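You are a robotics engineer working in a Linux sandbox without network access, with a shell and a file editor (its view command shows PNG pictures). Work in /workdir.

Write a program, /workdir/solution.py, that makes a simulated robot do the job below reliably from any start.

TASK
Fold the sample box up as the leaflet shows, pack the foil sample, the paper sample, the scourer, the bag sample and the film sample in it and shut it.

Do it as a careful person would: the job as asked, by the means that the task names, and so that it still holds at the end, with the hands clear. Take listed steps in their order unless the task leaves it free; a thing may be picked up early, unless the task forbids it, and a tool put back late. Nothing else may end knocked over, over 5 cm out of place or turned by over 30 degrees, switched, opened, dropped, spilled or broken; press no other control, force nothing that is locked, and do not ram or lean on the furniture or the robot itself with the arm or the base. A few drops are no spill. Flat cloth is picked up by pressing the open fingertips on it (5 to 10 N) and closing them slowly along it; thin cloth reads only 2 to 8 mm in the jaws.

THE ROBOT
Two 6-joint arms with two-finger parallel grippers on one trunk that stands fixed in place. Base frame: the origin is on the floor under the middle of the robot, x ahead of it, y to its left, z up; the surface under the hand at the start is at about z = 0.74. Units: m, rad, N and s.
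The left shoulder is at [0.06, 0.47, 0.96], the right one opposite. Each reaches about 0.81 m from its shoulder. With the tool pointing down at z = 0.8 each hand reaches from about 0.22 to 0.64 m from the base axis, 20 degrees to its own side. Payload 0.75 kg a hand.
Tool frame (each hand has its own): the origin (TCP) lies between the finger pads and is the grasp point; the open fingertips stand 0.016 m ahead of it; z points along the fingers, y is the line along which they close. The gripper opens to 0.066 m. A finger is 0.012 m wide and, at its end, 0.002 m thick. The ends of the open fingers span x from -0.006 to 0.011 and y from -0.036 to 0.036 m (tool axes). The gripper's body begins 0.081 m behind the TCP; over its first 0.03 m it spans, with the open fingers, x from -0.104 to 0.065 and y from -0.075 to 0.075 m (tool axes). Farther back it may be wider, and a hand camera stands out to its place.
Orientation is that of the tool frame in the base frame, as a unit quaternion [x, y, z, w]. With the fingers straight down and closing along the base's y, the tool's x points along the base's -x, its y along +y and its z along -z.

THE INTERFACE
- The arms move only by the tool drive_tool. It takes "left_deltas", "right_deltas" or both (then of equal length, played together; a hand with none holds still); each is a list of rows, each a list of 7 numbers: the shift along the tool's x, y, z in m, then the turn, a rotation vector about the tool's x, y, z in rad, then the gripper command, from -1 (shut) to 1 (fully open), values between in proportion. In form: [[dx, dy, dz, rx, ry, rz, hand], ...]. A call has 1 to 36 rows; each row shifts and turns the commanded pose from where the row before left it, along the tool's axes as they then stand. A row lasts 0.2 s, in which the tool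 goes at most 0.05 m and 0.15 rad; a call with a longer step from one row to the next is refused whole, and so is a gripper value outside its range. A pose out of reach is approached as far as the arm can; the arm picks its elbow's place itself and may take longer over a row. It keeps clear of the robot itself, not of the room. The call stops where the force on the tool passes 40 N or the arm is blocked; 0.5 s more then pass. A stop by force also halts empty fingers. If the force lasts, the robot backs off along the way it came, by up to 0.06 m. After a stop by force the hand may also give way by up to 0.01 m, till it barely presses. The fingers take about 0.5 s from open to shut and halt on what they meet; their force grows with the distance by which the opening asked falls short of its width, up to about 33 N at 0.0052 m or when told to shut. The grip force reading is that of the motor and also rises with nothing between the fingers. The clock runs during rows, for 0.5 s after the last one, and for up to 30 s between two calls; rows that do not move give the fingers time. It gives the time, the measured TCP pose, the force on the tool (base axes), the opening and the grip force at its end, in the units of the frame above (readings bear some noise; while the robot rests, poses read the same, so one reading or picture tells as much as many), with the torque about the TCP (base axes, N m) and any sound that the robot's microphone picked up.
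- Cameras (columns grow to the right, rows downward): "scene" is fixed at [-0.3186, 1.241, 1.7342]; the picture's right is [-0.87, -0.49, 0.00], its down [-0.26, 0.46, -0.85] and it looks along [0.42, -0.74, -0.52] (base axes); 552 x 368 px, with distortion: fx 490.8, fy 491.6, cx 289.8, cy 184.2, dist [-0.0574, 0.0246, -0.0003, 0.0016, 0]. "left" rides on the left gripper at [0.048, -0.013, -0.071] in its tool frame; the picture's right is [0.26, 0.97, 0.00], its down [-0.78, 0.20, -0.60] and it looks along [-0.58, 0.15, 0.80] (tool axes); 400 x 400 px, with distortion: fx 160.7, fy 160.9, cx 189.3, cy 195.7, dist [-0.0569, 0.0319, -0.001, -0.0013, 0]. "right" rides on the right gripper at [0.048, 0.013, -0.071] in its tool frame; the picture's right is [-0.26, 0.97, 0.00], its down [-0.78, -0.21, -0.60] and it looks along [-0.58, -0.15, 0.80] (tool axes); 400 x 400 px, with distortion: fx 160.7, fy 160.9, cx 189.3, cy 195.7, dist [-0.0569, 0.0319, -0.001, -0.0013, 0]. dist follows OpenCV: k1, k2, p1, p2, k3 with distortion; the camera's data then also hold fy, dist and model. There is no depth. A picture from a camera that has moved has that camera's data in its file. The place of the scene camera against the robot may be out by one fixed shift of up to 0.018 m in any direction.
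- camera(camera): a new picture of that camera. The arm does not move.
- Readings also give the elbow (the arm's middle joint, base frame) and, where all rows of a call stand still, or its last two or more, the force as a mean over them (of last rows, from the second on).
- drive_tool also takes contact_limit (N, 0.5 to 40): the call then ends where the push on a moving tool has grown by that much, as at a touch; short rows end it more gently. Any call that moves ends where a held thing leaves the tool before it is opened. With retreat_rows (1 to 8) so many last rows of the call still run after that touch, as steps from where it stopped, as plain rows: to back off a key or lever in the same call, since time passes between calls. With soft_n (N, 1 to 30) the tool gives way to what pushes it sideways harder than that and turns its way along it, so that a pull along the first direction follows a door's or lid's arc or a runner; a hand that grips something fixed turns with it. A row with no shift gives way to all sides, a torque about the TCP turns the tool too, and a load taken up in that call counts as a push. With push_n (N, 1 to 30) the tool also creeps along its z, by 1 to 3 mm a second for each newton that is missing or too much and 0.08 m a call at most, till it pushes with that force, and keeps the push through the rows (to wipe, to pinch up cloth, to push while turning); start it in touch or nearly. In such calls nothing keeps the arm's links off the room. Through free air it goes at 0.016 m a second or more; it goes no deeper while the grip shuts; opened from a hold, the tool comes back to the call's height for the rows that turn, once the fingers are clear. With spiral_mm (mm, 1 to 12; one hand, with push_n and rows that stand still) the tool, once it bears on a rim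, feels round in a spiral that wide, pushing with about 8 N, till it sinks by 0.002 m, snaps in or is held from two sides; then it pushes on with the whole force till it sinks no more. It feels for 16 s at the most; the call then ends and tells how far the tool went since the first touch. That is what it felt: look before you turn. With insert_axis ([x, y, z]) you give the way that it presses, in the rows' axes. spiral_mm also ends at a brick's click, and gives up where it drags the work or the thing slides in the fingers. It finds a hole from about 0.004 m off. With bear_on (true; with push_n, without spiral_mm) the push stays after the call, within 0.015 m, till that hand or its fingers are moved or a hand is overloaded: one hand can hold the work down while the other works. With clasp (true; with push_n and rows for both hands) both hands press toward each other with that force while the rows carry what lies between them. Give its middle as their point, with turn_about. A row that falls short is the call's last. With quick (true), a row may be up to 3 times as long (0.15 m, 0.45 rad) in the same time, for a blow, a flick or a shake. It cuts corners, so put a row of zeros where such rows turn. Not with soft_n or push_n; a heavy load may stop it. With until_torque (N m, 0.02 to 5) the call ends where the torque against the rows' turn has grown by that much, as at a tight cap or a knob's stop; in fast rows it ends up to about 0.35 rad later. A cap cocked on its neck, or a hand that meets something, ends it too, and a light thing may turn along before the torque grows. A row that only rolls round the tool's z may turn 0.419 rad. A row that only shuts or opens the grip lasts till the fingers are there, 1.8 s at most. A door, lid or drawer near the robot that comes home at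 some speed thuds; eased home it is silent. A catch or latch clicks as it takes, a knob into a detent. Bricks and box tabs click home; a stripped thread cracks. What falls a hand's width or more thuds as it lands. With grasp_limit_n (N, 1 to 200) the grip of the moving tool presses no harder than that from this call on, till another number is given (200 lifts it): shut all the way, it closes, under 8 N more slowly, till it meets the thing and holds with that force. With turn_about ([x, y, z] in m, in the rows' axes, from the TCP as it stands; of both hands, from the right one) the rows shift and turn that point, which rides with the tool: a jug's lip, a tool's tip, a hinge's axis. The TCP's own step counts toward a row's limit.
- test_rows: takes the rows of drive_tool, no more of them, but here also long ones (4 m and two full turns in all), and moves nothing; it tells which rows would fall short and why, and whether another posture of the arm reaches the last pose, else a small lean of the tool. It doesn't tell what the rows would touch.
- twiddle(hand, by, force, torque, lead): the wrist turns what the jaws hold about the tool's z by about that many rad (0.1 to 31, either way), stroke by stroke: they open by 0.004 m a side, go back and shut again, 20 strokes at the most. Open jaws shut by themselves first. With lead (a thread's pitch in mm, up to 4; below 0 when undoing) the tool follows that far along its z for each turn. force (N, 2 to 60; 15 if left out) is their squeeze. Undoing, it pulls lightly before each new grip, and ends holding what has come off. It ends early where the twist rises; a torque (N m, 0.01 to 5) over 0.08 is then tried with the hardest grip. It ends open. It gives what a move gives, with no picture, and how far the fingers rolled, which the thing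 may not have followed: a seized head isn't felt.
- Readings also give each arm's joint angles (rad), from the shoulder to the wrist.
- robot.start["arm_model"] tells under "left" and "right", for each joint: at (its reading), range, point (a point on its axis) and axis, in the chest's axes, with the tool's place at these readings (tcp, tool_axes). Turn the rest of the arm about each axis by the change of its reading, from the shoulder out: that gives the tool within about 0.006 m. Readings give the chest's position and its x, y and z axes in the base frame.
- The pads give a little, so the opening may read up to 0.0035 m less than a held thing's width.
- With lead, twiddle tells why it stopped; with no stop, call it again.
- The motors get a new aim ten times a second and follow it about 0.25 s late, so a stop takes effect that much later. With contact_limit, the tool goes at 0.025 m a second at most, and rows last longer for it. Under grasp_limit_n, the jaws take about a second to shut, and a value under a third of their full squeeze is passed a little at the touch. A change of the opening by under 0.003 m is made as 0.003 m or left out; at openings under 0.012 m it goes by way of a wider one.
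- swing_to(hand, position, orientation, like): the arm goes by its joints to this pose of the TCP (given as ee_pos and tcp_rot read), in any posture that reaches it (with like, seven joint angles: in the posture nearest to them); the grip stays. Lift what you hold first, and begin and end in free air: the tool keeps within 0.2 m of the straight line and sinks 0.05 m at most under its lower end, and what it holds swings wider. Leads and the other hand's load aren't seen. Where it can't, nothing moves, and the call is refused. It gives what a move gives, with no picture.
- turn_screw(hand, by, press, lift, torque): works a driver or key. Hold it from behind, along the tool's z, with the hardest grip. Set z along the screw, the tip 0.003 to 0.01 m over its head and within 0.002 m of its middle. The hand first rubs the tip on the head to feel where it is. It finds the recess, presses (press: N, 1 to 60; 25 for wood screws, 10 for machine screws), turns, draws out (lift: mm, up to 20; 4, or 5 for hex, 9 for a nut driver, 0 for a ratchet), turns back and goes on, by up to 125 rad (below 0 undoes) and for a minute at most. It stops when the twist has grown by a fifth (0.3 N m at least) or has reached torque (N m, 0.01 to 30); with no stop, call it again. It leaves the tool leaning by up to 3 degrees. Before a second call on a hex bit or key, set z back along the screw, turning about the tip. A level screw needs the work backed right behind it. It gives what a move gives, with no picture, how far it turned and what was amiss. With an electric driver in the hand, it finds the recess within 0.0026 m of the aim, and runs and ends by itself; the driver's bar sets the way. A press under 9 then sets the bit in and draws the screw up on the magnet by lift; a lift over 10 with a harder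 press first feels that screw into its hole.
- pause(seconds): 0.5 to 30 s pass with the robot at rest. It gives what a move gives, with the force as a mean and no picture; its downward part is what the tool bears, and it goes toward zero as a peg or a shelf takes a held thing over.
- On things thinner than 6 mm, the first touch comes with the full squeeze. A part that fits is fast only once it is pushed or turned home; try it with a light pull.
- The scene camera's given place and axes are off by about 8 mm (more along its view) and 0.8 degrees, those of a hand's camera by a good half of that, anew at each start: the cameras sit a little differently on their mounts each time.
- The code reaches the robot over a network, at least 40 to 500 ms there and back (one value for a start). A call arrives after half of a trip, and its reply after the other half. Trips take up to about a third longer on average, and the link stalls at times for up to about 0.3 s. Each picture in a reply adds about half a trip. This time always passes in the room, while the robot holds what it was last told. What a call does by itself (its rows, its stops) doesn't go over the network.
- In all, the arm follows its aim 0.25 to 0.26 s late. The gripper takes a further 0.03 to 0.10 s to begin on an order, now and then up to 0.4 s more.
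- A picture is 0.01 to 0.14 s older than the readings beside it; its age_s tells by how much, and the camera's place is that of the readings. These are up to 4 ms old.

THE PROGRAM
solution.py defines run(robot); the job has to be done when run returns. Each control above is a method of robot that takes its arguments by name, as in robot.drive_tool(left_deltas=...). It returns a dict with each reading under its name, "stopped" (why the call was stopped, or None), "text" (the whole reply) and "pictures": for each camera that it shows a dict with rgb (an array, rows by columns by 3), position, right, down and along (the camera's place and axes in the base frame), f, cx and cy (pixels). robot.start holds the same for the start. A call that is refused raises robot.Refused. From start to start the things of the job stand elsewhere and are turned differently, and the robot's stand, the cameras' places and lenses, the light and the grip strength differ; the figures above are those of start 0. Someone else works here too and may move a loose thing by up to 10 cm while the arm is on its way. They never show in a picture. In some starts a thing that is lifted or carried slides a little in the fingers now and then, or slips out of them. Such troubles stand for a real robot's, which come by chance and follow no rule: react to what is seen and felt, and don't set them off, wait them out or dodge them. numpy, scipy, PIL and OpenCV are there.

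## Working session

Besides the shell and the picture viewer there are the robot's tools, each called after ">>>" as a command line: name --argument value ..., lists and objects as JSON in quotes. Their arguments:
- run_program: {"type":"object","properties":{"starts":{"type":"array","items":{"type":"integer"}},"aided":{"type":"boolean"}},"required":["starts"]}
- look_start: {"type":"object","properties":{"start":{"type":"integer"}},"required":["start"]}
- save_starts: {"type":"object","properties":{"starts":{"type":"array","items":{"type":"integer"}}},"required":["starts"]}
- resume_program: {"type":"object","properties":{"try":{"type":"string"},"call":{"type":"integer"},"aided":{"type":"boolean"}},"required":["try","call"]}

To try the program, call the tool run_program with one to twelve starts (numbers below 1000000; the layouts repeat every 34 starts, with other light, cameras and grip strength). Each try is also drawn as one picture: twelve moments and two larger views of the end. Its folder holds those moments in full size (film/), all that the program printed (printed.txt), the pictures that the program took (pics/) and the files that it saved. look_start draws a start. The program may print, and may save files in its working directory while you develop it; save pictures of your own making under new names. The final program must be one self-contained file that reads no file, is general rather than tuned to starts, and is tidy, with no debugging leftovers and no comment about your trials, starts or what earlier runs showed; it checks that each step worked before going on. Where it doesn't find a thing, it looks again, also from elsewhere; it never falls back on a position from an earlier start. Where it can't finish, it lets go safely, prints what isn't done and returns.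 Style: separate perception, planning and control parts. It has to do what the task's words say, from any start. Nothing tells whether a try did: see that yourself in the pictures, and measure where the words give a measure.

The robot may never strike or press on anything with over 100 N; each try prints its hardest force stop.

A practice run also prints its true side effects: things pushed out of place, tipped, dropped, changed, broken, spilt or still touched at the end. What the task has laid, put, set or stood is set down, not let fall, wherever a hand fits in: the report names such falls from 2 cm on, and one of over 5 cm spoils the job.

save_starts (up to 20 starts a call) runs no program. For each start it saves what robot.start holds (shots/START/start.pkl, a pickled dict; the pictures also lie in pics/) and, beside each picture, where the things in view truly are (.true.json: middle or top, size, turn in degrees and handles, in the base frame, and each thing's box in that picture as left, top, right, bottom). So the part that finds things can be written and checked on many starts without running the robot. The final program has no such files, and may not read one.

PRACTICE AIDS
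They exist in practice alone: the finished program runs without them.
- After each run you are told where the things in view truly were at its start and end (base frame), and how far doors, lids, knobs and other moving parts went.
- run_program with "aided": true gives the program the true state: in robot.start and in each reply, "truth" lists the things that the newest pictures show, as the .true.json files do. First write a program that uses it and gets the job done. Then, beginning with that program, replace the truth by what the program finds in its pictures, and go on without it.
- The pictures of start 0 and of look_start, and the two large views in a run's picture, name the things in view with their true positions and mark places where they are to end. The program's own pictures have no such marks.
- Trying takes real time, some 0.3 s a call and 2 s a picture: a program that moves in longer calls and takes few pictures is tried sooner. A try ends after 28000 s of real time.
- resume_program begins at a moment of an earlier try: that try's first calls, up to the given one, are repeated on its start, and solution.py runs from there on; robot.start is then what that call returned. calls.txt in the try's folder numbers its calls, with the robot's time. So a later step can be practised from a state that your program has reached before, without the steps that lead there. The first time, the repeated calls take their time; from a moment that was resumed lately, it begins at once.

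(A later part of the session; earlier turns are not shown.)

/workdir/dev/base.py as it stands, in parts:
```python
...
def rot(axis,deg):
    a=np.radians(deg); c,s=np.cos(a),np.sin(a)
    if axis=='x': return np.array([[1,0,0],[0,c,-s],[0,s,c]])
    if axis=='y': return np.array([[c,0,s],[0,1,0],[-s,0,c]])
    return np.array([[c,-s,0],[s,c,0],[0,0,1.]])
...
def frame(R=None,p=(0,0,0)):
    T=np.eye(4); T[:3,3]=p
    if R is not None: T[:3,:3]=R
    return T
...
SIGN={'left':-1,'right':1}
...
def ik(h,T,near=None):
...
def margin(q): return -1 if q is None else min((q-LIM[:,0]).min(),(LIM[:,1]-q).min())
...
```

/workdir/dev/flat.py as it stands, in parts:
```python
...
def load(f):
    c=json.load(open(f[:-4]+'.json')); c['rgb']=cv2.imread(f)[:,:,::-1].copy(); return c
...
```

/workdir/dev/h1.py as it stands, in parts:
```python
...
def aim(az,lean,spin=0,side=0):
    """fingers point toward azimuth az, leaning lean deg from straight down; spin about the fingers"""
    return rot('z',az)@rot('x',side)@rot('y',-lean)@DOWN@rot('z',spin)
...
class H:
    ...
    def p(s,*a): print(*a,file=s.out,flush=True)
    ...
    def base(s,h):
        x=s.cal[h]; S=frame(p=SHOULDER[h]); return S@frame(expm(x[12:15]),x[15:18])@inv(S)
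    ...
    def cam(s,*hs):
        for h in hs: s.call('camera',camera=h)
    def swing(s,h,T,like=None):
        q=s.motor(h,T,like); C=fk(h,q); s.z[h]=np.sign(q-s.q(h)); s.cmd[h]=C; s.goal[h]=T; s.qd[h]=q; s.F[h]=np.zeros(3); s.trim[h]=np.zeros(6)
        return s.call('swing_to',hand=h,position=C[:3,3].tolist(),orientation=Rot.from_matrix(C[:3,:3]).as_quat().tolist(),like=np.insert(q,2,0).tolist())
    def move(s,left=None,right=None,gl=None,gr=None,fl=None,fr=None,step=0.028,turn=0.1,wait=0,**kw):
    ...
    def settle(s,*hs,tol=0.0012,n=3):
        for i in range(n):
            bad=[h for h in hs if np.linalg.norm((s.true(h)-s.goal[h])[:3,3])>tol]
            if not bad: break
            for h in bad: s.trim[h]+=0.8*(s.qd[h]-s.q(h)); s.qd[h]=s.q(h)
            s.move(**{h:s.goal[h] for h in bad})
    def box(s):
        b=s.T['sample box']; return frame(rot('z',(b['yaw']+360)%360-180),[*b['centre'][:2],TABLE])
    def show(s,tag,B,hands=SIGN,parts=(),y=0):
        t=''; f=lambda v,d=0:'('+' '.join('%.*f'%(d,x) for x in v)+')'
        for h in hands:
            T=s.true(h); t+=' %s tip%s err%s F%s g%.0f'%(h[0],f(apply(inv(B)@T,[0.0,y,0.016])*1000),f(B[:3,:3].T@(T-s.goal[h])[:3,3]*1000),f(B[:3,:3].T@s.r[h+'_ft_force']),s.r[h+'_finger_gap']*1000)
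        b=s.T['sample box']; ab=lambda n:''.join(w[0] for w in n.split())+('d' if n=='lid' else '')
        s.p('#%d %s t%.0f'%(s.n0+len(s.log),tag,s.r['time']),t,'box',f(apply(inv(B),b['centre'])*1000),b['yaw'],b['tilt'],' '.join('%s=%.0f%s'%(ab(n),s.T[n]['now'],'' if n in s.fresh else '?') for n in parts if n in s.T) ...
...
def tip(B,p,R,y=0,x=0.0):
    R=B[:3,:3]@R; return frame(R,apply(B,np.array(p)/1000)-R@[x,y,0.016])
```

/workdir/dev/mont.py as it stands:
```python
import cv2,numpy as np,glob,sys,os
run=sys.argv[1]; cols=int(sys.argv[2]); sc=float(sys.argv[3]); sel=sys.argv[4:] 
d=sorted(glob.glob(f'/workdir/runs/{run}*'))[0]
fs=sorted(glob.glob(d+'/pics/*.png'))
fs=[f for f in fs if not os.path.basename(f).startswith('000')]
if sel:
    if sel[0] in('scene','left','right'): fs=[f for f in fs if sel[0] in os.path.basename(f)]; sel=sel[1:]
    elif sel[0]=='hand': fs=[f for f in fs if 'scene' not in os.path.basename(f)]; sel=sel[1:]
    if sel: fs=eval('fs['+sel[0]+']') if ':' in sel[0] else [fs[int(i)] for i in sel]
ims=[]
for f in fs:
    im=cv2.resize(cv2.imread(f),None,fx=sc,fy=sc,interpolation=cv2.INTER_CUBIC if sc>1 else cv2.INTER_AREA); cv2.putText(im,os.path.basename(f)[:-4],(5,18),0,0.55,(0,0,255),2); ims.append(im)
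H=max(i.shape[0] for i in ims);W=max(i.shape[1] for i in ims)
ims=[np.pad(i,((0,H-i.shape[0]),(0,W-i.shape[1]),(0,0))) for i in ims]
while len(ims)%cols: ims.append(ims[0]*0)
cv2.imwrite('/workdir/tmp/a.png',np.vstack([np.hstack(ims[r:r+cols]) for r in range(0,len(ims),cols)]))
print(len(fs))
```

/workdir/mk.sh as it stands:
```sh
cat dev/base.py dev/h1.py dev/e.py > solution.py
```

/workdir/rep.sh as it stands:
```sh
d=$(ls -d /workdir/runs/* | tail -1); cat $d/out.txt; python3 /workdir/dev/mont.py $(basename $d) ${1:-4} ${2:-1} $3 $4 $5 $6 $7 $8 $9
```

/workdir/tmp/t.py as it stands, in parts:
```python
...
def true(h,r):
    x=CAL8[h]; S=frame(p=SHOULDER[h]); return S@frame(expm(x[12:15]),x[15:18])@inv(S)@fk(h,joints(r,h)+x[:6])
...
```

```bash
cd /workdir && ls pics start0 start0/pics shots/8 shots/8/pics runs/005_start8/pics | head -120; cat dev/rect.py; cat shots/8/pics/000_scene.true.json | head -c 3500
```

```text
pics:

runs/005_start8/pics:
000_left.json
000_left.png
000_right.json
000_right.png
000_scene.json
000_scene.png
003_left.json
003_left.png
006_left.json
006_left.png
008_left.json
008_left.png
011_left.json
011_left.png
013_left.json
013_left.png
016_left.json
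016_left.png
018_left.json
018_left.png
020_left.json
020_left.png
023_left.json
023_left.png
025_left.json
025_left.png
028_left.json
028_left.png
030_left.json
030_left.png
033_left.json
033_left.png
035_left.json
035_left.png
038_left.json
038_left.png
040_left.json
040_left.png
042_left.json
042_left.png
045_left.json
045_left.png
047_left.json
047_left.png
050_left.json
050_left.png
052_left.json
052_left.png
055_left.json
055_left.png
059_right.json
059_right.png
062_right.json
062_right.png
064_right.json
064_right.png
067_right.json
067_right.png
070_right.json
070_right.png
072_right.json
072_right.png
075_right.json
075_right.png
077_right.json
077_right.png
080_right.json
080_right.png
082_right.json
082_right.png
084_right.json
084_right.png
087_right.json
087_right.png
089_right.json
089_right.png
092_right.json
092_right.png
094_right.json
094_right.png
097_right.json
097_right.png
099_right.json
099_right.png
101_right.json
101_right.png
103_right.json
103_right.png
106_right.json
106_right.png
109_right.json
109_right.png
111_right.json
111_right.png
112_left.json
112_left.png
113_scene.json
113_scene.png

shots/8:
pics
start.pkl

shots/8/pics:
000_left.json
000_left.png
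000_left.true.json
000_right.json
000_right.png
000_right.true.json
000_scene.json
000_scene.png
000_scene.true.json

start0:
pics

import cv2,numpy as np,json,pickle,sys
from scipy.spatial.transform import Rotation as Rot
def load(f):
    c=json.load(open(f[:-4]+'.json')); c['rgb']=cv2.imread(f)[:,:,::-1].copy(); return c
def project(c,P,R=None,t=None):
    if R is None: R=np.array([c['right'],c['down'],c['along']]).T; t=np.array(c['position'])
    q=(P-t)@R; z=np.maximum(q[...,2],1e-3); x=q[...,0]/z;y=q[...,1]/z
    k1,k2,p1,p2,k3=c['dist']; r2=x*x+y*y; s=1+k1*r2+k2*r2*r2
    return np.stack([c['f']*(x*s+2*p1*x*y+p2*(r2+2*x*x))+c['cx'],c['fy']*(y*s+p1*(r2+2*y*y)+2*p2*x*y)+c['cy']],-1)
def ortho(c,box,R=None,t=None,res=0.0005,z=0.743,xr=(-0.2,0.2),yr=(-0.39,0.24)):
    X,Y=np.meshgrid(np.arange(xr[1],xr[0],-res),np.arange(yr[1],yr[0],-res),indexing='ij')
    a=np.radians(box[2]); P=np.stack([box[0]+np.cos(a)*X-np.sin(a)*Y,box[1]+np.sin(a)*X+np.cos(a)*Y,0*X+z],-1)
    uv=project(c,P,R,t).astype(np.float32)
    return cv2.remap(c['rgb'],uv[...,0],uv[...,1],cv2.INTER_CUBIC)
if __name__=='__main__':
    out=[]
    for f in ('runs/004_start8/pics/004_right.png','runs/004_start8/pics/011_right.png','runs/003_start8/pics/017_left.png','runs/003_start8/pics/000_left.png'):
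        c=load(f); o=ortho(c,(0.435,0.021,0.7))
        def px(x,y): return (int((0.24-y)/0.0005),int((0.2-x)/0.0005))
        for y in (.089,.1443,.151,-.089,-.144,-.312): cv2.line(o,px(-.109,y),px(.109,y),(255,0,0),1)
        for x in (-.109,.109): cv2.line(o,px(x,-.089),px(x,.089),(255,0,0),1)
        out.append(cv2.resize(o,None,fx=0.7,fy=0.7,interpolation=cv2.INTER_AREA))
    cv2.imwrite('tmp/a.png',np.vstack([np.hstack(out[:2]),np.hstack(out[2:])])[:,:,::-1])
{"time_s": 0.0, "things": [{"name": "sample box", "centre": [0.435, 0.021, 0.741], "size": [0.218, 0.178, 0.003], "yaw": -179.0, "tilt": 0, "foot_top_z": [0.74, 0.743], "box": [265, 180, 334, 221]}, {"name": "foil sample", "centre": [0.352, 0.297, 0.751], "size": [0.14, 0.034, 0.022], "yaw": -5.0, "tilt": 0, "foot_top_z": [0.74, 0.762], "box": [305, 266, 356, 285]}, {"name": "sample box inside", "top": [0.435, 0.019, 0.743], "size": [0.191, 0.141], "yaw": -179.0}, {"name": "paper sample", "centre": [0.37, 0.386, 0.751], "size": [0.14, 0.034, 0.022], "yaw": -163.0, "tilt": 0, "foot_top_z": [0.74, 0.762], "box": [299, 292, 353, 323]}, {"name": "scourer", "centre": [0.618, -0.522, 0.751], "size": [0.07, 0.042, 0.022], "yaw": 153.0, "tilt": 0, "foot_top_z": [0.74, 0.762], "box": [247, 97, 265, 110]}, {"name": "bag sample", "centre": [0.338, -0.469, 0.753], "size": [0.135, 0.026, 0.026], "yaw": 20.0, "tilt": 75, "foot_top_z": [0.737, 0.769], "box": [304, 104, 334, 116]}, {"name": "film sample", "centre": [0.549, -0.414, 0.753], "size": [0.135, 0.026, 0.026], "yaw": 32.0, "tilt": 90, "foot_top_z": [0.74, 0.766], "box": [256, 110, 285, 125]}, {"name": "sample box lid flap", "centre": [0.439, -0.315, 0.741], "handles": [[0.439, -0.331, 0.741]], "moves": "turns", "axis": [-1.0, -0.01, 0.0], "pivot": [0.438, -0.292, 0.741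], "now": 0.0, "shut_open": [90.0, 0.0], "box": [272, 131, 321, 138]}, {"name": "sample box lid", "centre": [0.437, -0.208, 0.741], "moves": "turns", "axis": [-1.0, -0.01, 0.0], "pivot": [0.436, -0.124, 0.741], "now": 0.0, "shut_open": [90.0, 0.0], "box": [269, 138, 326, 168]}, {"name": "sample box left lid wing", "centre": [0.563, -0.21, 0.741], "handles": [[0.581, -0.223, 0.741]], "moves": "turns", "axis": [0.01, -1.0, 0.0], "pivot": [0.542, -0.207, 0.741], "now": 0.0, "shut_open": [90.0, 0.0], "box": [257, 139, 271, 167]}, {"name": "sample box right lid wing", "centre": [0.311, -0.213, 0.741], "handles": [[0.294, -0.226, 0.741]], "moves": "turns", "axis": [-0.01, 1.0, 0.0], "pivot": [0.333, -0.209, 0.741], "now": 0.0, "shut_open": [90.0, 0.0], "box": [322, 139, 336, 167]}, {"name": "sample box right side", "centre": [0.298, 0.019, 0.741], "moves": "turns", "axis": [-0.01, 1.0, 0.0], "pivot": [0.326, 0.019, 0.741], "now": 0.0, "shut_open": [90.0, 0.0], "box": [328, 180, 350, 221]}, {"name": "sample box right front ear", "centre": [0.297, 0.134, 0.741], "handles": [[0.301, 0.157, 0.741]], "moves": "turns", "axis": [1.0, 0.01, 0.0], "pivot": [0.297, 0.105, 0.741], "now": -0.0, "shut_open": [90.0, 0.0], "box": [335, 220, 351, 237]}, {"name": "sample box back wall", "centre": [0.436, -0.096, 0.741], "moves": "turns", "axis": [-1.0, -0.01, 0.0], "pivot": [0.436, -0.069, 0.741], "now": -0.0, "shut_open": [90.0, 0.0], "box": [267, 168, 328, 180]}, {"name": "sample box front wall", "centre": [0.433, 0.137, 0.741], "moves": "turns", "axis": [1.0, 0.01, 0.0], "pivot": [0.434, 0.11, 0.741], "now": -0.0, "shut_open": [90.0, 0.0], "box": [264, 221, 335, 237]}, {"name": "sample box right back ear", "centre": [0.3, -0.096, 0.741], "handles": [[0.304, -0.119, 0.741]], "moves": "turns",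 "axis": [-1.0, -0.01, 0.0], "pivot": [0.299, -0.067, 0.741], "now": 0.0, "shut_open": [90.0, 0.0], "box": [328, 168, 343, 181]}]}
```

```bash
cd /workdir && python3 - <<'E'
import json,glob
for st in (8,):
    T={}
    for c in ('scene','left','right'):
        for t in json.load(open(f'shots/{st}/pics/000_{c}.true.json'))['things']: T[t['name']]=t
    for k,v in T.items():
        if 'leaf' in k or 'lea' in k: print(v)
    print(list(T))
E
python3 dev/mont.py 005_start8 6 0.6 hand 0:24
```

```text
['sample box', 'foil sample', 'sample box inside', 'paper sample', 'scourer', 'bag sample', 'film sample', 'sample box lid flap', 'sample box lid', 'sample box left lid wing', 'sample box right lid wing', 'sample box right side', 'sample box right front ear', 'sample box back wall', 'sample box front wall', 'sample box right back ear']
24
```

View /workdir/tmp/a.png

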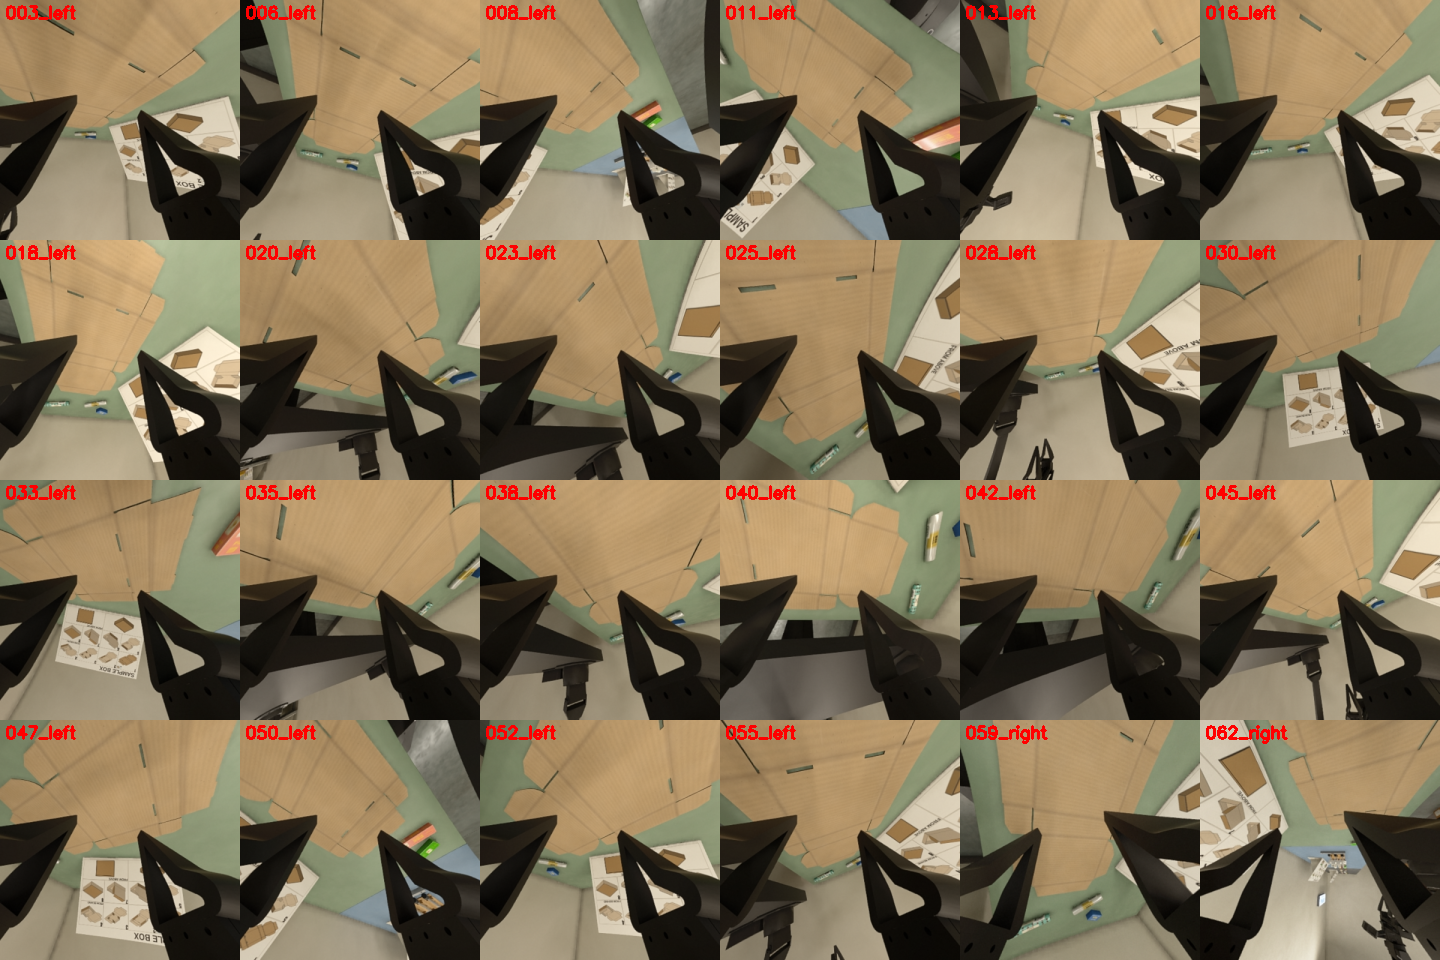

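```bash
cd /workdir && cat > dev/e.py <<'E'
def exp(s):
    s.p([ (k,v) for k,v in s.T.items() if 'box' not in k and 'wall' not in k and 'ear' not in k and 'lid' not in k and 'side' not in k])
    I=frame()
    for h,ys in (('left',(0.10,0.0)),('right',(-0.1,-0.2))):
        for y in ys:
            for z in (0.99,0.90):
                for spin in (0,):
                    R=aim(0,62,spin); T=frame(R,[0.66,y,z])
                    try:
                        s.swing(h,T) if (y==ys[0] and z==0.99) else s.move(**{h:T})
                        s.cam(h)
                    except Exception as e: s.p(h,y,z,e)
        s.move(**{h:frame(aim(0,30,0),[0.45,-SIGN[h]*0.3,1.02])})
    s.p([ (k,v) for k,v in s.T.items() if 'leaf' in k])
E
sh mk.sh; grep -rl leaflet shots/*/pics/*.true.json | head -3; python3 - <<'E'
import json,glob
for f in sorted(glob.glob('/workdir/shots/*/pics/*.true.json')):
    for t in json.load(open(f))['things']:
        if 'leaflet' in t['name']: print(f[15:17],t['centre'],t['size'],t['yaw'],t['tilt'])
E
```

```text
(no output)
```

```bash
cd /workdir && python3 - <<'E'
import json,glob,collections
names=collections.Counter()
for f in sorted(glob.glob('/workdir/shots/*/pics/*.true.json')):
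    for t in json.load(open(f))['things']:
        names[t['name']]+=1
        if 'sample' not in t['name'] and 'scourer' not in t['name']: print(f[15:17],t)
print(names)
import pickle
L=pickle.load(open('runs/005_start8/log.pkl','rb'))
for e in L:
    for t in e[2].get('truth',[]):
        if 'sample' not in t['name'] and 'scourer' not in t['name']: print(t); break
    else: continue
    break
E
```

```text
Counter({'sample box': 102, 'foil sample': 102, 'sample box inside': 102, 'paper sample': 102, 'bag sample': 102, 'film sample': 102, 'scourer': 99, 'sample box right front ear': 96, 'sample box front wall': 93, 'sample box wall top': 87, 'sample box right side': 84, 'sample box back wall': 84, 'sample box lid': 84, 'sample box lid flap': 78, 'sample box right back ear': 72, 'sample box inner wall': 69, 'sample box right lid wing': 66, 'sample box left lid wing': 48, 'sample box left front ear': 27, 'sample box left side': 18, 'sample box left back ear': 15})Traceback (most recent call last):
  File "<stdin>", line 9, in <module>
FileNotFoundError: [Errno 2] No such file or directory: 'runs/005_start8/log.pkl'
```

```bash
cd /workdir && cat > dev/e.py <<'E'
def exp(s):
    for h,ys in (('left',(0.08,-0.03)),('right',(-0.10,-0.20))):
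        for y in ys:
            for z in (0.97,0.87):
                R=aim(0,65,0); T=frame(R,[0.65-(0.97-z)*0.3,y,z])
                try:
                    s.swing(h,T) if (y==ys[0] and z==0.97) else s.move(**{h:T})
                    s.cam(h)
                except Exception as e: s.p(h,y,z,e)
        s.move(**{h:frame(aim(0,30,0),[0.45,-SIGN[h]*0.3,1.02])})
E
sh mk.sh
```

```text
(no output)
```

>>> run_program --starts '[8]' --aided true

```text
start 8: the program ran to its end; ended at 19 s after 14 calls; force stops 1, the hardest at 40 N; side effects: none; picture: runs/012_start8/film.png
truly, at the start (base frame, m): sample box middle [0.435, 0.021, 0.741], turned -179.0 degrees; foil sample middle [0.352, 0.297, 0.751], turned -5.0 degrees; sample box inside top [0.435, 0.019, 0.743], turned -179.0 degrees; paper sample middle [0.37, 0.386, 0.751], turned -163.0 degrees; scourer middle [0.618, -0.522, 0.751], turned 153.0 degrees; bag sample middle [0.338, -0.469, 0.753], turned 20.0 degrees; film sample middle [0.549, -0.414, 0.753], turned 32.0 degrees; sample box lid flap middle [0.439, -0.315, 0.741], turned to 0.0 degrees (shut 90.0, open 0.0); sample box lid middle [0.437, -0.208, 0.741], turned to 0.0 degrees (shut 90.0, open 0.0); sample box left lid wing middle [0.563, -0.21, 0.741], turned to 0.0 degrees (shut 90.0, open 0.0); sample box right lid wing middle [0.311, -0.213, 0.741], turned to 0.0 degrees (shut 90.0, open 0.0); sample box right side middle [0.298, 0.019, 0.741], turned to 0.0 degrees (shut 90.0, open 0.0); sample box right front ear middle [0.297, 0.134, 0.741], turned to -0.0 degrees (shut 90.0, open 0.0); sample box back wall middle [0.436, -0.096, 0.741], turned to -0.0 degrees (shut 90.0, open 0.0); sample box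 front wall middle [0.433, 0.137, 0.741], turned to -0.0 degrees (shut 90.0, open 0.0); sample box right back ear middle [0.3, -0.096, 0.741], turned to 0.0 degrees (shut 90.0, open 0.0)
truly, at the end (base frame, m): sample box middle [0.435, 0.021, 0.741], turned -179.0 degrees; foil sample middle [0.352, 0.297, 0.751], turned -5.0 degrees; sample box inside top [0.435, 0.019, 0.743], turned -179.0 degrees; paper sample middle [0.37, 0.386, 0.751], turned -163.0 degrees; scourer middle [0.618, -0.522, 0.751], turned 153.0 degrees; bag sample middle [0.338, -0.469, 0.753], turned 20.0 degrees; film sample middle [0.549, -0.414, 0.753], turned 32.0 degrees; sample box left side middle [0.571, 0.022, 0.741], turned to 0.0 degrees (shut 90.0, open 0.0); sample box left back ear middle [0.573, -0.093, 0.741], turned to 0.0 degrees (shut 90.0, open 0.0); sample box left front ear middle [0.57, 0.137, 0.741], turned to -0.0 degrees (shut 90.0, open 0.0); leaflet middle [0.782, -0.072, 0.873], turned -110.0 degrees; sample box back wall middle [0.436, -0.096, 0.741], turned to -0.0 degrees (shut 90.0, open 0.0); sample box front wall middle [0.433, 0.137, 0.741], turned to -0.0 degrees (shut 90.0, open 0.0); sample box wall top middle [0.433, 0.168, 0.741], turned to -0.0 degrees (shut 90.0, open 0.0); sample box left lid wing middle [0.563, -0.21, 0.741], turned to 0.0 degrees (shut 90.0, open 0.0); sample box inner wall middle [0.433, 0.199, 0.741], turned to -0.0 degrees (shut 90.0, open 0.0)
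truly, parts that move: sample box lid flap turns from 90 (shut) to 0 (open) degrees: 0 at the start, 0 to 0 on the way, 0 at the end; sample box lid turns from 90 (shut) to 0 (open) degrees: 0 at the start, 0 to 0 on the way, 0 at the end; sample box left lid wing turns from 90 (shut) to 0 (open) degrees: 0 at the start, 0 to 0 on the way, 0 at the end; sample box right lid wing turns from 90 (shut) to 0 (open) degrees: 0 at the start, 0 to 0 on the way, 0 at the end; sample box right side turns from 90 (shut) to 0 (open) degrees: 0 at the start, 0 to 0 on the way, 0 at the end; sample box right front ear turns from 90 (shut) to 0 (open) degrees: -0 at the start, -0 to -0 on the way, -0 at the end; sample box back wall turns from 90 (shut) to 0 (open) degrees: -0 at the start, -0 to -0 on the way, -0 at the end; sample box front wall turns from 90 (shut) to 0 (open) degrees: -0 at the start, -0 to -0 on the way, -0 at the end
```

```bash
cd /workdir && cat runs/012_start8/out.txt; python3 - <<'E'
import cv2,glob,numpy as np
fs=[f for f in sorted(glob.glob('runs/012_start8/pics/*.png')) if '000' not in f and 'scene' not in f]
print(fs)
ims=[cv2.resize(cv2.imread(f)[::-1,::-1][130:],None,fx=1.8,fy=1.8,interpolation=cv2.INTER_CUBIC) for f in fs]
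while len(ims)%2: ims.append(ims[0]*0)
cv2.imwrite('tmp/a.png',np.vstack([np.hstack(ims[i:i+2]) for i in range(0,len(ims),2)]))
E
```

```text
left -0.03 0.97 unreachable left [0.64  0.007 0.937] None
left -0.03 0.87 unreachable left [ 0.643 -0.03   0.945] None
STOP stopped in row 7 (left hand): the force on the tool passed its limit at 40 N (the readings are from after the stop); the commanded pose is now the measured one []
['runs/012_start8/pics/002_left.png', 'runs/012_start8/pics/004_left.png', 'runs/012_start8/pics/008_right.png', 'runs/012_start8/pics/010_right.png', 'runs/012_start8/pics/013_right.png', 'runs/012_start8/pics/015_right.png']
```

View /workdir/tmp/a.png

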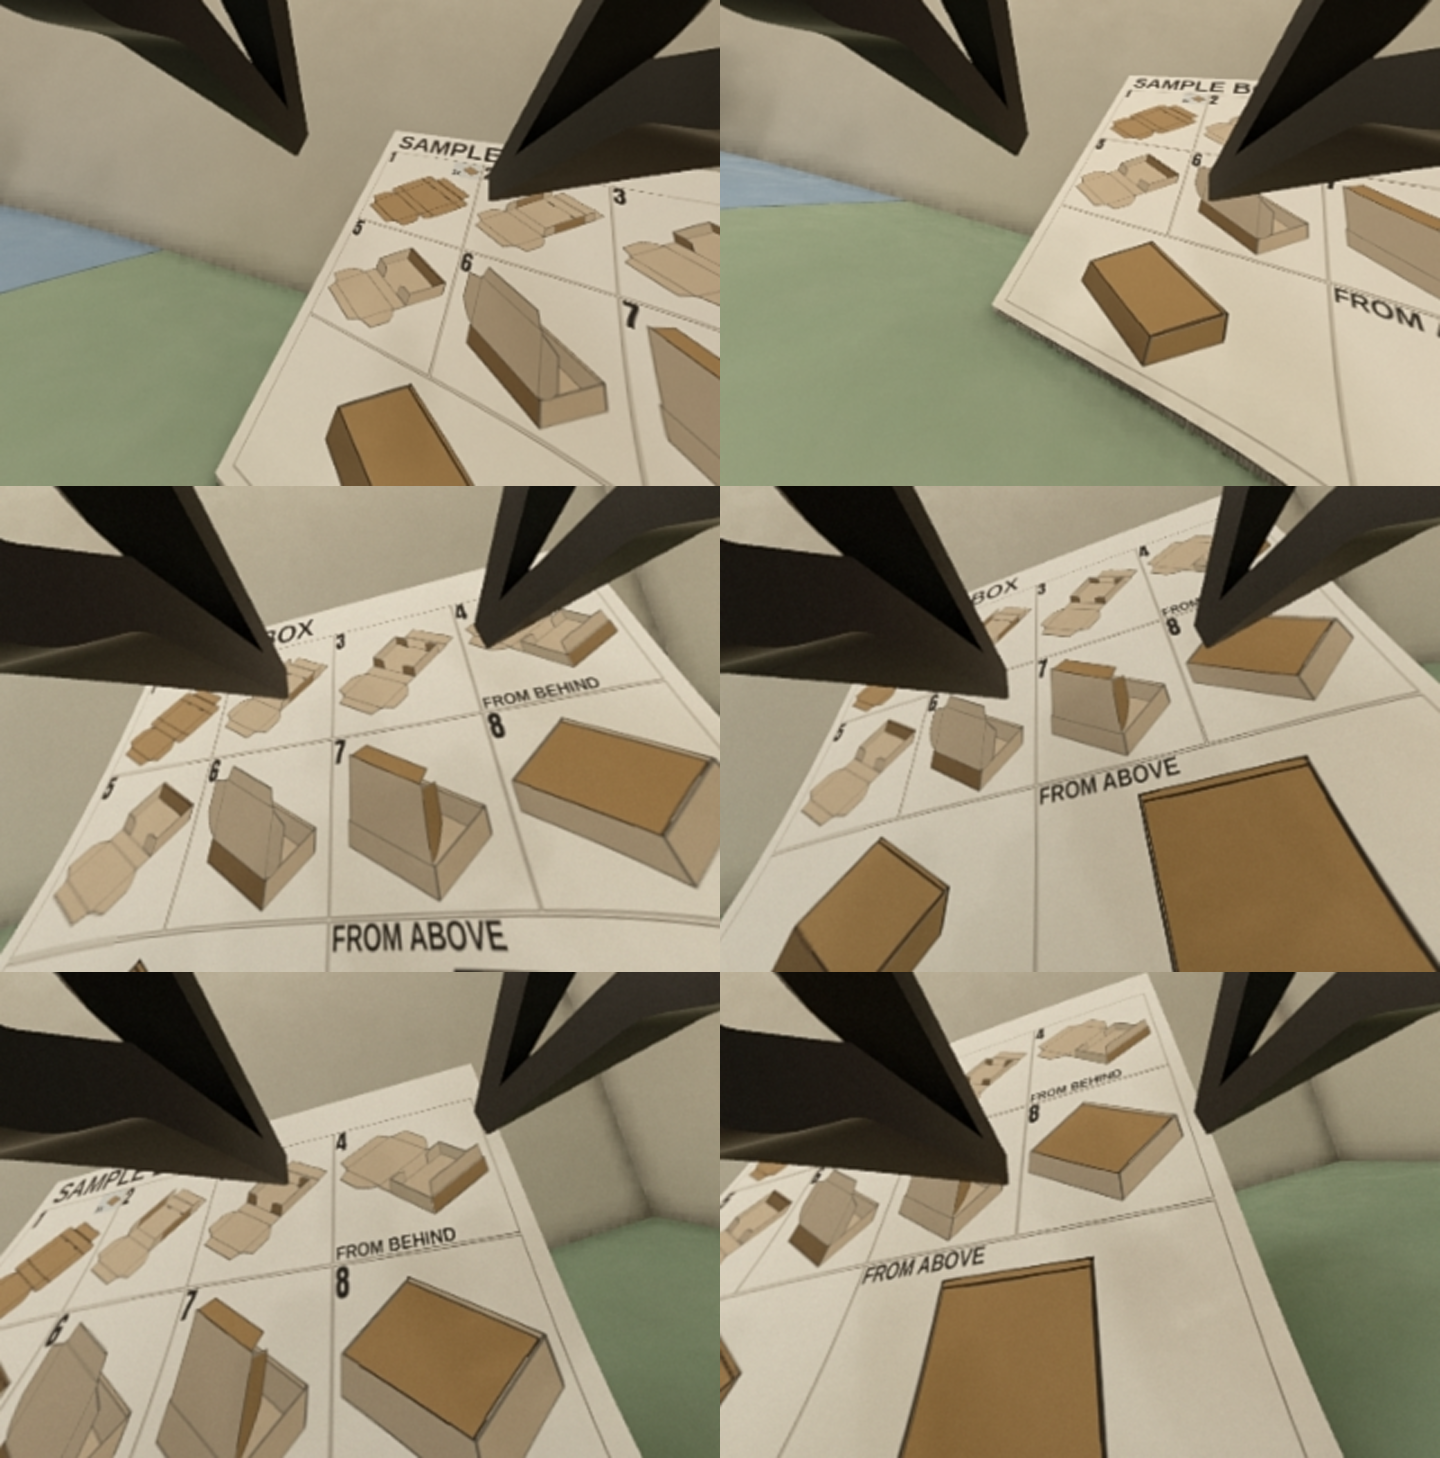

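```bash
cd /workdir && cat >> dev/h1.py <<'E'
def straddle(B,out,p,phi,beta,gap,flip,ref='in'):
    """p=(outward,along,z) mm of the inner ('in') or outer finger's lowest tip corner; phi raises the outer finger; beta leans about the closing axis"""
    L=B@frame(rot('z',out)); y=np.array([flip,0,0.]); z=np.array([0,0,-1.]); R0=np.array([np.cross(y,z),y,z]).T
    R=rot('y',-phi)@rot('x',beta)@R0
    xc=0.0085 if R[2,0]<-0.02 else (-0.0005 if R[2,0]>0.02 else 0.004)
    return tip(L,p,R,(-1 if ref=='in' else 1)*flip*(gap+1)/2000,xc)
def G(gap): return float(np.clip(gap/33-1,-1,1))
E
cat > dev/e.py <<'E'
def exp(s):
    B=s.box(); s.cam('scene')
    s.swing('left',frame(aim(0,10,0),[0.40,0.30,1.0]))
    def lift(h,out,hinge,w,along,beta,flip,part,turn,press=10,sq=8):
        gk='gl' if h=='left' else 'gr'; fk_='fl' if h=='left' else 'fr'
        a=hinge+w+4-67
        P=lambda z,phi,gap: straddle(B,out,[a,along,z],phi,beta,gap,flip)
        s.g[h]=1
        s.swing(h,P(70,-2.5,66)); s.move(**{h:P(12,-2.5,66)},step=0.02); s.settle(h); s.cam(h)
        s.move(**{h:P(3,-2.5,66),fk_:[0,0,-press]},step=0.005); s.show('down',B,[h],[part])
        s.move(**{h:P(3,-2.5,66-sq),gk:G(66-sq)},wait=1); s.show('shut',B,[h],[part])
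        s.move(**{h:[P(3,p,66-sq) for p in (10,20,30)]},turn=turn); s.show('turn',B,[h],[part]); s.cam(h)
        s.move(**{h:P(3,30,66),gk:1},wait=1); s.move(**{h:P(70,15,66),fk_:[0,0,0]}); s.show('off',B,[h],[part])
    lift('right',0,104.4,47.6,-245,30,-1,'left lid wing',0.1)
    B=s.box()
    lift('right',180,104.4,47.6,245,0,1,'right lid wing',0.1)
    B=s.box()
    lift('right',-90,312,49,0,0,-1,'lid flap',0.1)
    B=s.box()
    lift('right',180,109,55.4,0,0,1,'right side',0.1)
    s.cam('scene')
E
sh mk.sh; cat > tmp/t.py <<'E'
exec(open('/workdir/dev/base.py').read()); exec(open('/workdir/dev/h1.py').read())
B=frame(rot('z',1),[.435,.021,.74])
for out,a,al,be in ((0,89,-245,30),(180,89,245,0),(-90,298,0,0),(180,101,0,0)):
  for flip in (1,-1):
    for phi in (0,30):
        T=straddle(B,out,[a,al,3],phi,be,66,flip); q=ik('right',T); print(out,flip,phi,T[:3,0],T[:3,2],q,margin(q))
E
python3 tmp/t.py
```

```text
0 1 0 [-0.015  0.866  0.5  ] [-0.009  0.5   -0.866] [0.272 0.911 1.249 0.64  0.944 1.452] 0.3108136762451279
0 1 30 [-0.265  0.862  0.433] [ 0.424  0.507 -0.75 ] [0.33  0.693 1.757 1.447 0.352 0.419] 0.5291210379578244
0 -1 0 [ 0.015 -0.866 -0.5  ] [-0.009  0.5   -0.866] [ 0.285  0.908  1.239  0.635  0.949 -1.67 ] 0.31347872819145284
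0 -1 30 [ 0.265 -0.862 -0.433] [ 0.424  0.507 -0.75 ] [ 0.347  0.684  1.757  1.434  0.343 -2.695] 0.35940050897774034
180 1 0 [ 0.017 -1.     0.   ] [ 0.  0. -1.] [ 0.768  0.45   2.078  0.     0.613 -0.82 ] 0.7712140372343683
180 1 30 [ 0.017 -1.     0.   ] [-0.5   -0.009 -0.866] [ 0.595  0.67   1.683  0.292  1.252 -1.151] 0.5516797989964468
180 -1 0 [-0.017  1.     0.   ] [ 0.  0. -1.] [0.751 0.44  2.1   0.    0.602 2.305] 0.7493951364254481
180 -1 30 [-0.017  1.     0.   ] [-0.5   -0.009 -0.866] [0.58  0.66  1.704 0.285 1.244 1.977] 0.5616619743854238
-90 1 0 [1.    0.017 0.   ] [ 0.  0. -1.] [ 0.4    0.559  1.855  0.     0.728 -2.759] 0.2953549401374005
-90 1 30 [1.    0.017 0.   ] [ 0.009 -0.5   -0.866] [ 0.627  0.711  1.597 -0.457  1.191 -2.282] 0.5103100399490391
-90 -1 0 [-1.    -0.017  0.   ] [ 0.  0. -1.] [0.393 0.575 1.821 0.    0.745 0.376] 0.6464493430028196
-90 -1 30 [-1.    -0.017  0.   ] [ 0.009 -0.5   -0.866] [ 0.618  0.728  1.563 -0.458  1.204  0.844] 0.49397529410710683
180 1 0 [ 0.017 -1.     0.   ] [ 0.  0. -1.] [ 1.117  0.942  1.076  0.     1.124 -0.472] 0.27993425982625997
180 1 30 [ 0.017 -1.     0.   ] [-0.5   -0.009 -0.866] None -1
180 -1 0 [-0.017  1.     0.   ] [ 0.  0. -1.] [1.11  0.915 1.129 0.    1.097 2.663] 0.3064082179573453
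180 -1 30 [-0.017  1.     0.   ] [-0.5   -0.009 -0.866] [0.943 1.275 0.441 0.418 1.743 2.502] -0.05379101653090568
```

```bash
cd /workdir && sed -i "s/lift('right',0,104.4,47.6,-245,30,-1/lift('right',0,104.4,47.6,-245,30,1/; s/lift('right',180,109,55.4,0,0,1/lift('right',180,109,55.4,0,-30,1/" dev/e.py && sh mk.sh
```

```text
(no output)
```

>>> run_program --starts '[8]' --aided true

```text
start 8: the program ran to its end; ended at 59 s after 45 calls; force stops 0; side effects: none; picture: runs/013_start8/film.png
truly, at the start (base frame, m): sample box middle [0.435, 0.021, 0.741], turned -179.0 degrees; foil sample middle [0.352, 0.297, 0.751], turned -5.0 degrees; sample box inside top [0.435, 0.019, 0.743], turned -179.0 degrees; paper sample middle [0.37, 0.386, 0.751], turned -163.0 degrees; scourer middle [0.618, -0.522, 0.751], turned 153.0 degrees; bag sample middle [0.338, -0.469, 0.753], turned 20.0 degrees; film sample middle [0.549, -0.414, 0.753], turned 32.0 degrees; sample box lid flap middle [0.439, -0.315, 0.741], turned to 0.0 degrees (shut 90.0, open 0.0); sample box lid middle [0.437, -0.208, 0.741], turned to 0.0 degrees (shut 90.0, open 0.0); sample box left lid wing middle [0.563, -0.21, 0.741], turned to 0.0 degrees (shut 90.0, open 0.0); sample box right lid wing middle [0.311, -0.213, 0.741], turned to 0.0 degrees (shut 90.0, open 0.0); sample box right side middle [0.298, 0.019, 0.741], turned to 0.0 degrees (shut 90.0, open 0.0); sample box right front ear middle [0.297, 0.134, 0.741], turned to -0.0 degrees (shut 90.0, open 0.0); sample box back wall middle [0.436, -0.096, 0.741], turned to -0.0 degrees (shut 90.0, open 0.0); sample box front wall middle [0.433, 0.137, 0.741], turned to -0.0 degrees (shut 90.0, open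 0.0); sample box right back ear middle [0.3, -0.096, 0.741], turned to 0.0 degrees (shut 90.0, open 0.0)
truly, at the end (base frame, m): sample box middle [0.454, 0.034, 0.742], turned -179.0 degrees; foil sample middle [0.352, 0.297, 0.751], turned -5.0 degrees; sample box inside top [0.454, 0.033, 0.743], turned -179.0 degrees; paper sample middle [0.37, 0.386, 0.751], turned -163.0 degrees; scourer middle [0.618, -0.522, 0.751], turned 153.0 degrees; bag sample middle [0.338, -0.469, 0.753], turned 20.0 degrees; film sample middle [0.549, -0.414, 0.753], turned 32.0 degrees; sample box right side middle [0.317, 0.031, 0.742], turned to 0.1 degrees (shut 90.0, open 0.0); sample box right front ear middle [0.315, 0.146, 0.742], turned to 0.1 degrees (shut 90.0, open 0.0); sample box right back ear middle [0.32, -0.084, 0.742], turned to 0.2 degrees (shut 90.0, open 0.0); sample box front wall middle [0.451, 0.151, 0.742], turned to 0.1 degrees (shut 90.0, open 0.0); sample box back wall middle [0.456, -0.082, 0.742], turned to -0.0 degrees (shut 90.0, open 0.0); sample box wall top middle [0.45, 0.182, 0.742], turned to 0.0 degrees (shut 90.0, open 0.0); sample box inner wall middle [0.45, 0.212, 0.742], turned to 0.0 degrees (shut 90.0, open 0.0); sample box right lid wing middle [0.333, -0.2, 0.742], turned to 0.1 degrees (shut 90.0, open 0.0); sample box lid middle [0.459, -0.194, 0.741], turned to -0.0 degrees (shut 90.0, open 0.0)
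truly, parts that move: sample box lid flap turns from 90 (shut) to 0 (open) degrees: 0 at the start, 0 to 0.3 on the way, 0.1 at the end; sample box lid turns from 90 (shut) to 0 (open) degrees: 0 at the start, 0 to 0 on the way, -0 at the end; sample box left lid wing turns from 90 (shut) to 0 (open) degrees: 0 at the start, 0 to 1.6 on the way, 0.1 at the end; sample box right lid wing turns from 90 (shut) to 0 (open) degrees: 0 at the start, 0 to 0.1 on the way, 0.1 at the end; sample box right side turns from 90 (shut) to 0 (open) degrees: 0 at the start, 0 to 0.1 on the way, 0.1 at the end; sample box right front ear turns from 90 (shut) to 0 (open) degrees: -0 at the start, -0 to 0.1 on the way, 0.1 at the end; sample box back wall turns from 90 (shut) to 0 (open) degrees: -0 at the start, -0 to -0 on the way, -0 at the end; sample box front wall turns from 90 (shut) to 0 (open) degrees: -0 at the start, -0 to 0.1 on the way, 0.1 at the end
```

```bash
cd /workdir && sh rep.sh 4 0.9 hand
```

```text
#9 down t11  r tip(121 -256 2) err(-1 -10 1) F(-21 -5 24) g66 box (0 0 2) -179.0 0 llw=0
#10 shut t12  r tip(121 -255 4) err(3 -10 2) F(23 5 4) g61 box (1 -0 2) -179.0 0 llw=2
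#11 turn t15  r tip(116 -252 19) err(1 -7 2) F(11 -2 2) g57 box (1 3 2) -179.0 0 llw=0
#14 off t18  r tip(121 -244 78) err(0 0 -1) F(-3 1 -7) g66 box (0 5 2) -179.0 0 llw=0
#18 down t24  r tip(-126 -244 1) err(-3 -3 -0) F(-5 -4 22) g65 box (0 0 2) -179.0 0 rlw=0
#19 shut t25  r tip(-122 -243 1) err(-3 -2 -1) F(-15 -10 17) g58 box (2 1 2) -179.0 0 rlw=0
#20 turn t28  r tip(-113 -243 17) err(1 -1 -1) F(-17 -5 17) g56 box (4 2 2) -179.0 0 rlw=0
#23 off t31  r tip(-121 -241 77) err(-0 0 -1) F(13 8 -4) g66 box (7 3 2) -179.0 0 rlw=0
#27 down t36  r tip(-0 -335 1) err(-4 -3 -0) F(-7 -4 21) g66 box (0 0 2) -179.0 0 lf=0
#28 shut t37  r tip(2 -331 2) err(-1 -4 -0) F(-17 -9 18) g59 box (2 -0 2) -179.0 0 lf=0
#29 turn t40  r tip(2 -324 17) err(-2 -1 -1) F(-12 -14 19) g55 box (4 1 2) -179.0 0 lf=0
#32 off t43  r tip(6 -331 77) err(2 -1 -2) F(17 9 -4) g66 box (4 5 2) -179.0 0 lf=0
#39 down t52  r tip(-135 3 6) err(-0 -4 0) F(-7 -12 21) g66 box (0 0 2) -179.0 0 rs=0
#40 shut t53  r tip(-139 3 5) err(-8 -4 -0) F(-16 -19 23) g59 box (0 0 2) -179.0 0 rs=0
#41 turn t56  r tip(-130 5 20) err(-5 -2 -1) F(-18 -9 19) g56 box (2 2 1) -179.0 0 rs=0
#44 off t59  r tip(-133 9 82) err(-1 2 -1) F(15 16 -5) g66 box (8 -0 2) -179.0 0 rs=0
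8
```

View /workdir/tmp/a.png

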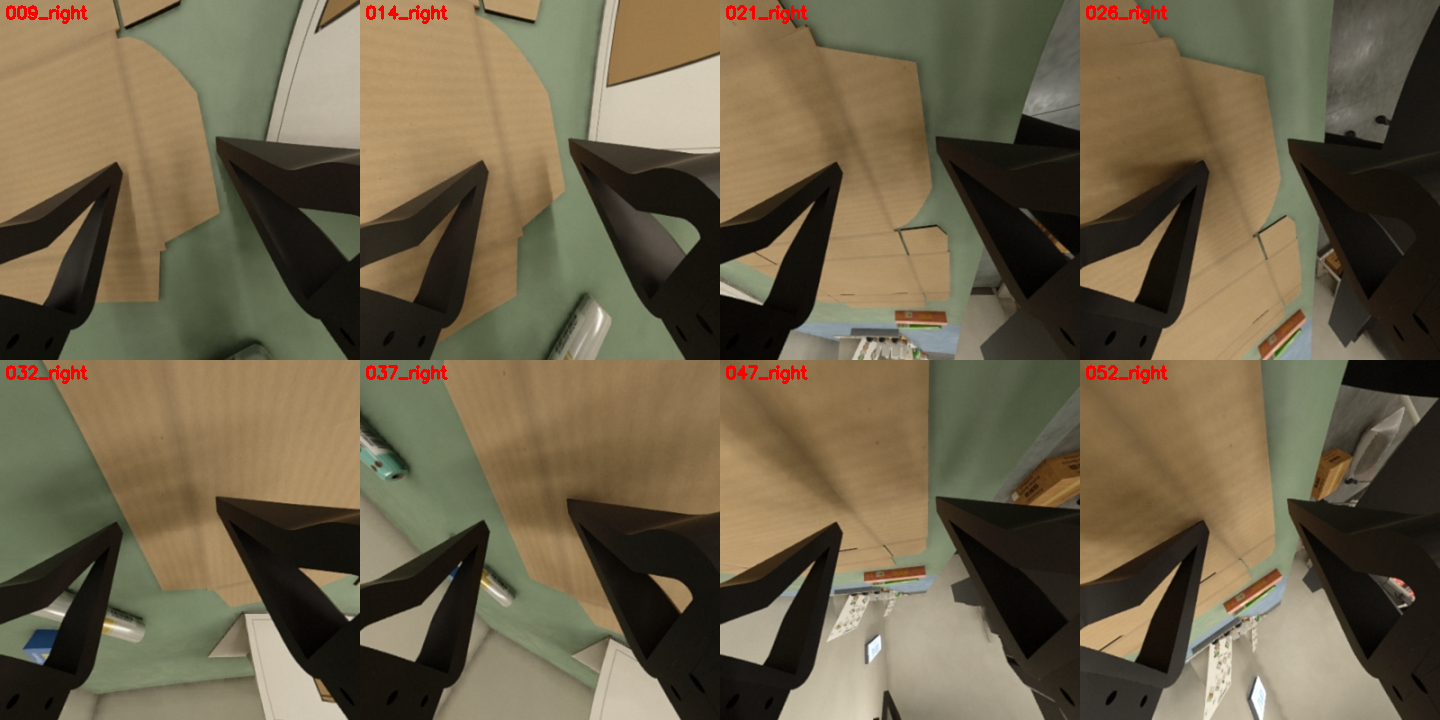

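```bash
cd /workdir && cat > dev/e.py <<'E'
def exp(s):
    s.cam('scene')
    s.swing('left',frame(aim(0,10,0),[0.40,0.30,1.0]))
    def lift(h,out,hinge,w,along,beta,flip,part,turn,press=10,sq=8,phi0=-2.5,first=False,clear=3,**kw):
        B=s.box()
        gk='gl' if h=='left' else 'gr'; fk_='fl' if h=='left' else 'fr'
        a=hinge+w+clear-67
        P=lambda z,phi,gap: straddle(B,out,[a,along,z],phi,beta,gap,flip)
        s.g[h]=1
        if first: s.swing(h,P(70,phi0,66))
        s.move(**{h:P(12,phi0,66)},step=0.02); s.settle(h)
        s.move(**{h:P(3,phi0,66),fk_:[0,0,-press]},step=0.005); s.show('down',B,[h],[part])
        s.move(**{h:P(3,phi0,66-sq/2),gk:G(66-sq)},wait=1); s.show('shut %.1f'%s.r[h+'_grasp_force'],B,[h],[part]); s.cam(h)
        s.move(**{h:[P(3,p,66-sq) for p in (10,20,30)]},turn=turn); s.show('turn %.1f'%s.r[h+'_grasp_force'],B,[h],[part]); s.cam(h)
        s.move(**{h:P(3,30,66),gk:1},wait=1); s.move(**{h:P(70,15,66),fk_:[0,0,0]}); s.show('off',B,[h],[part])
    lift('right',180,104.4,47.6,245,0,1,'right lid wing',0.14,sq=16,first=True)
    lift('right',-90,312,49,0,0,-1,'lid flap',0.14,sq=24,press=15,first=True)
    lift('right',0,104.4,47.6,-245,20,1,'left lid wing',0.14,sq=16,press=15,phi0=-4,first=True)
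    lift('right',180,109,55.4,0,-30,1,'right side',0.14,sq=16,press=20,phi0=-4,first=True)
E
sh mk.sh
```

```text
(no output)
```

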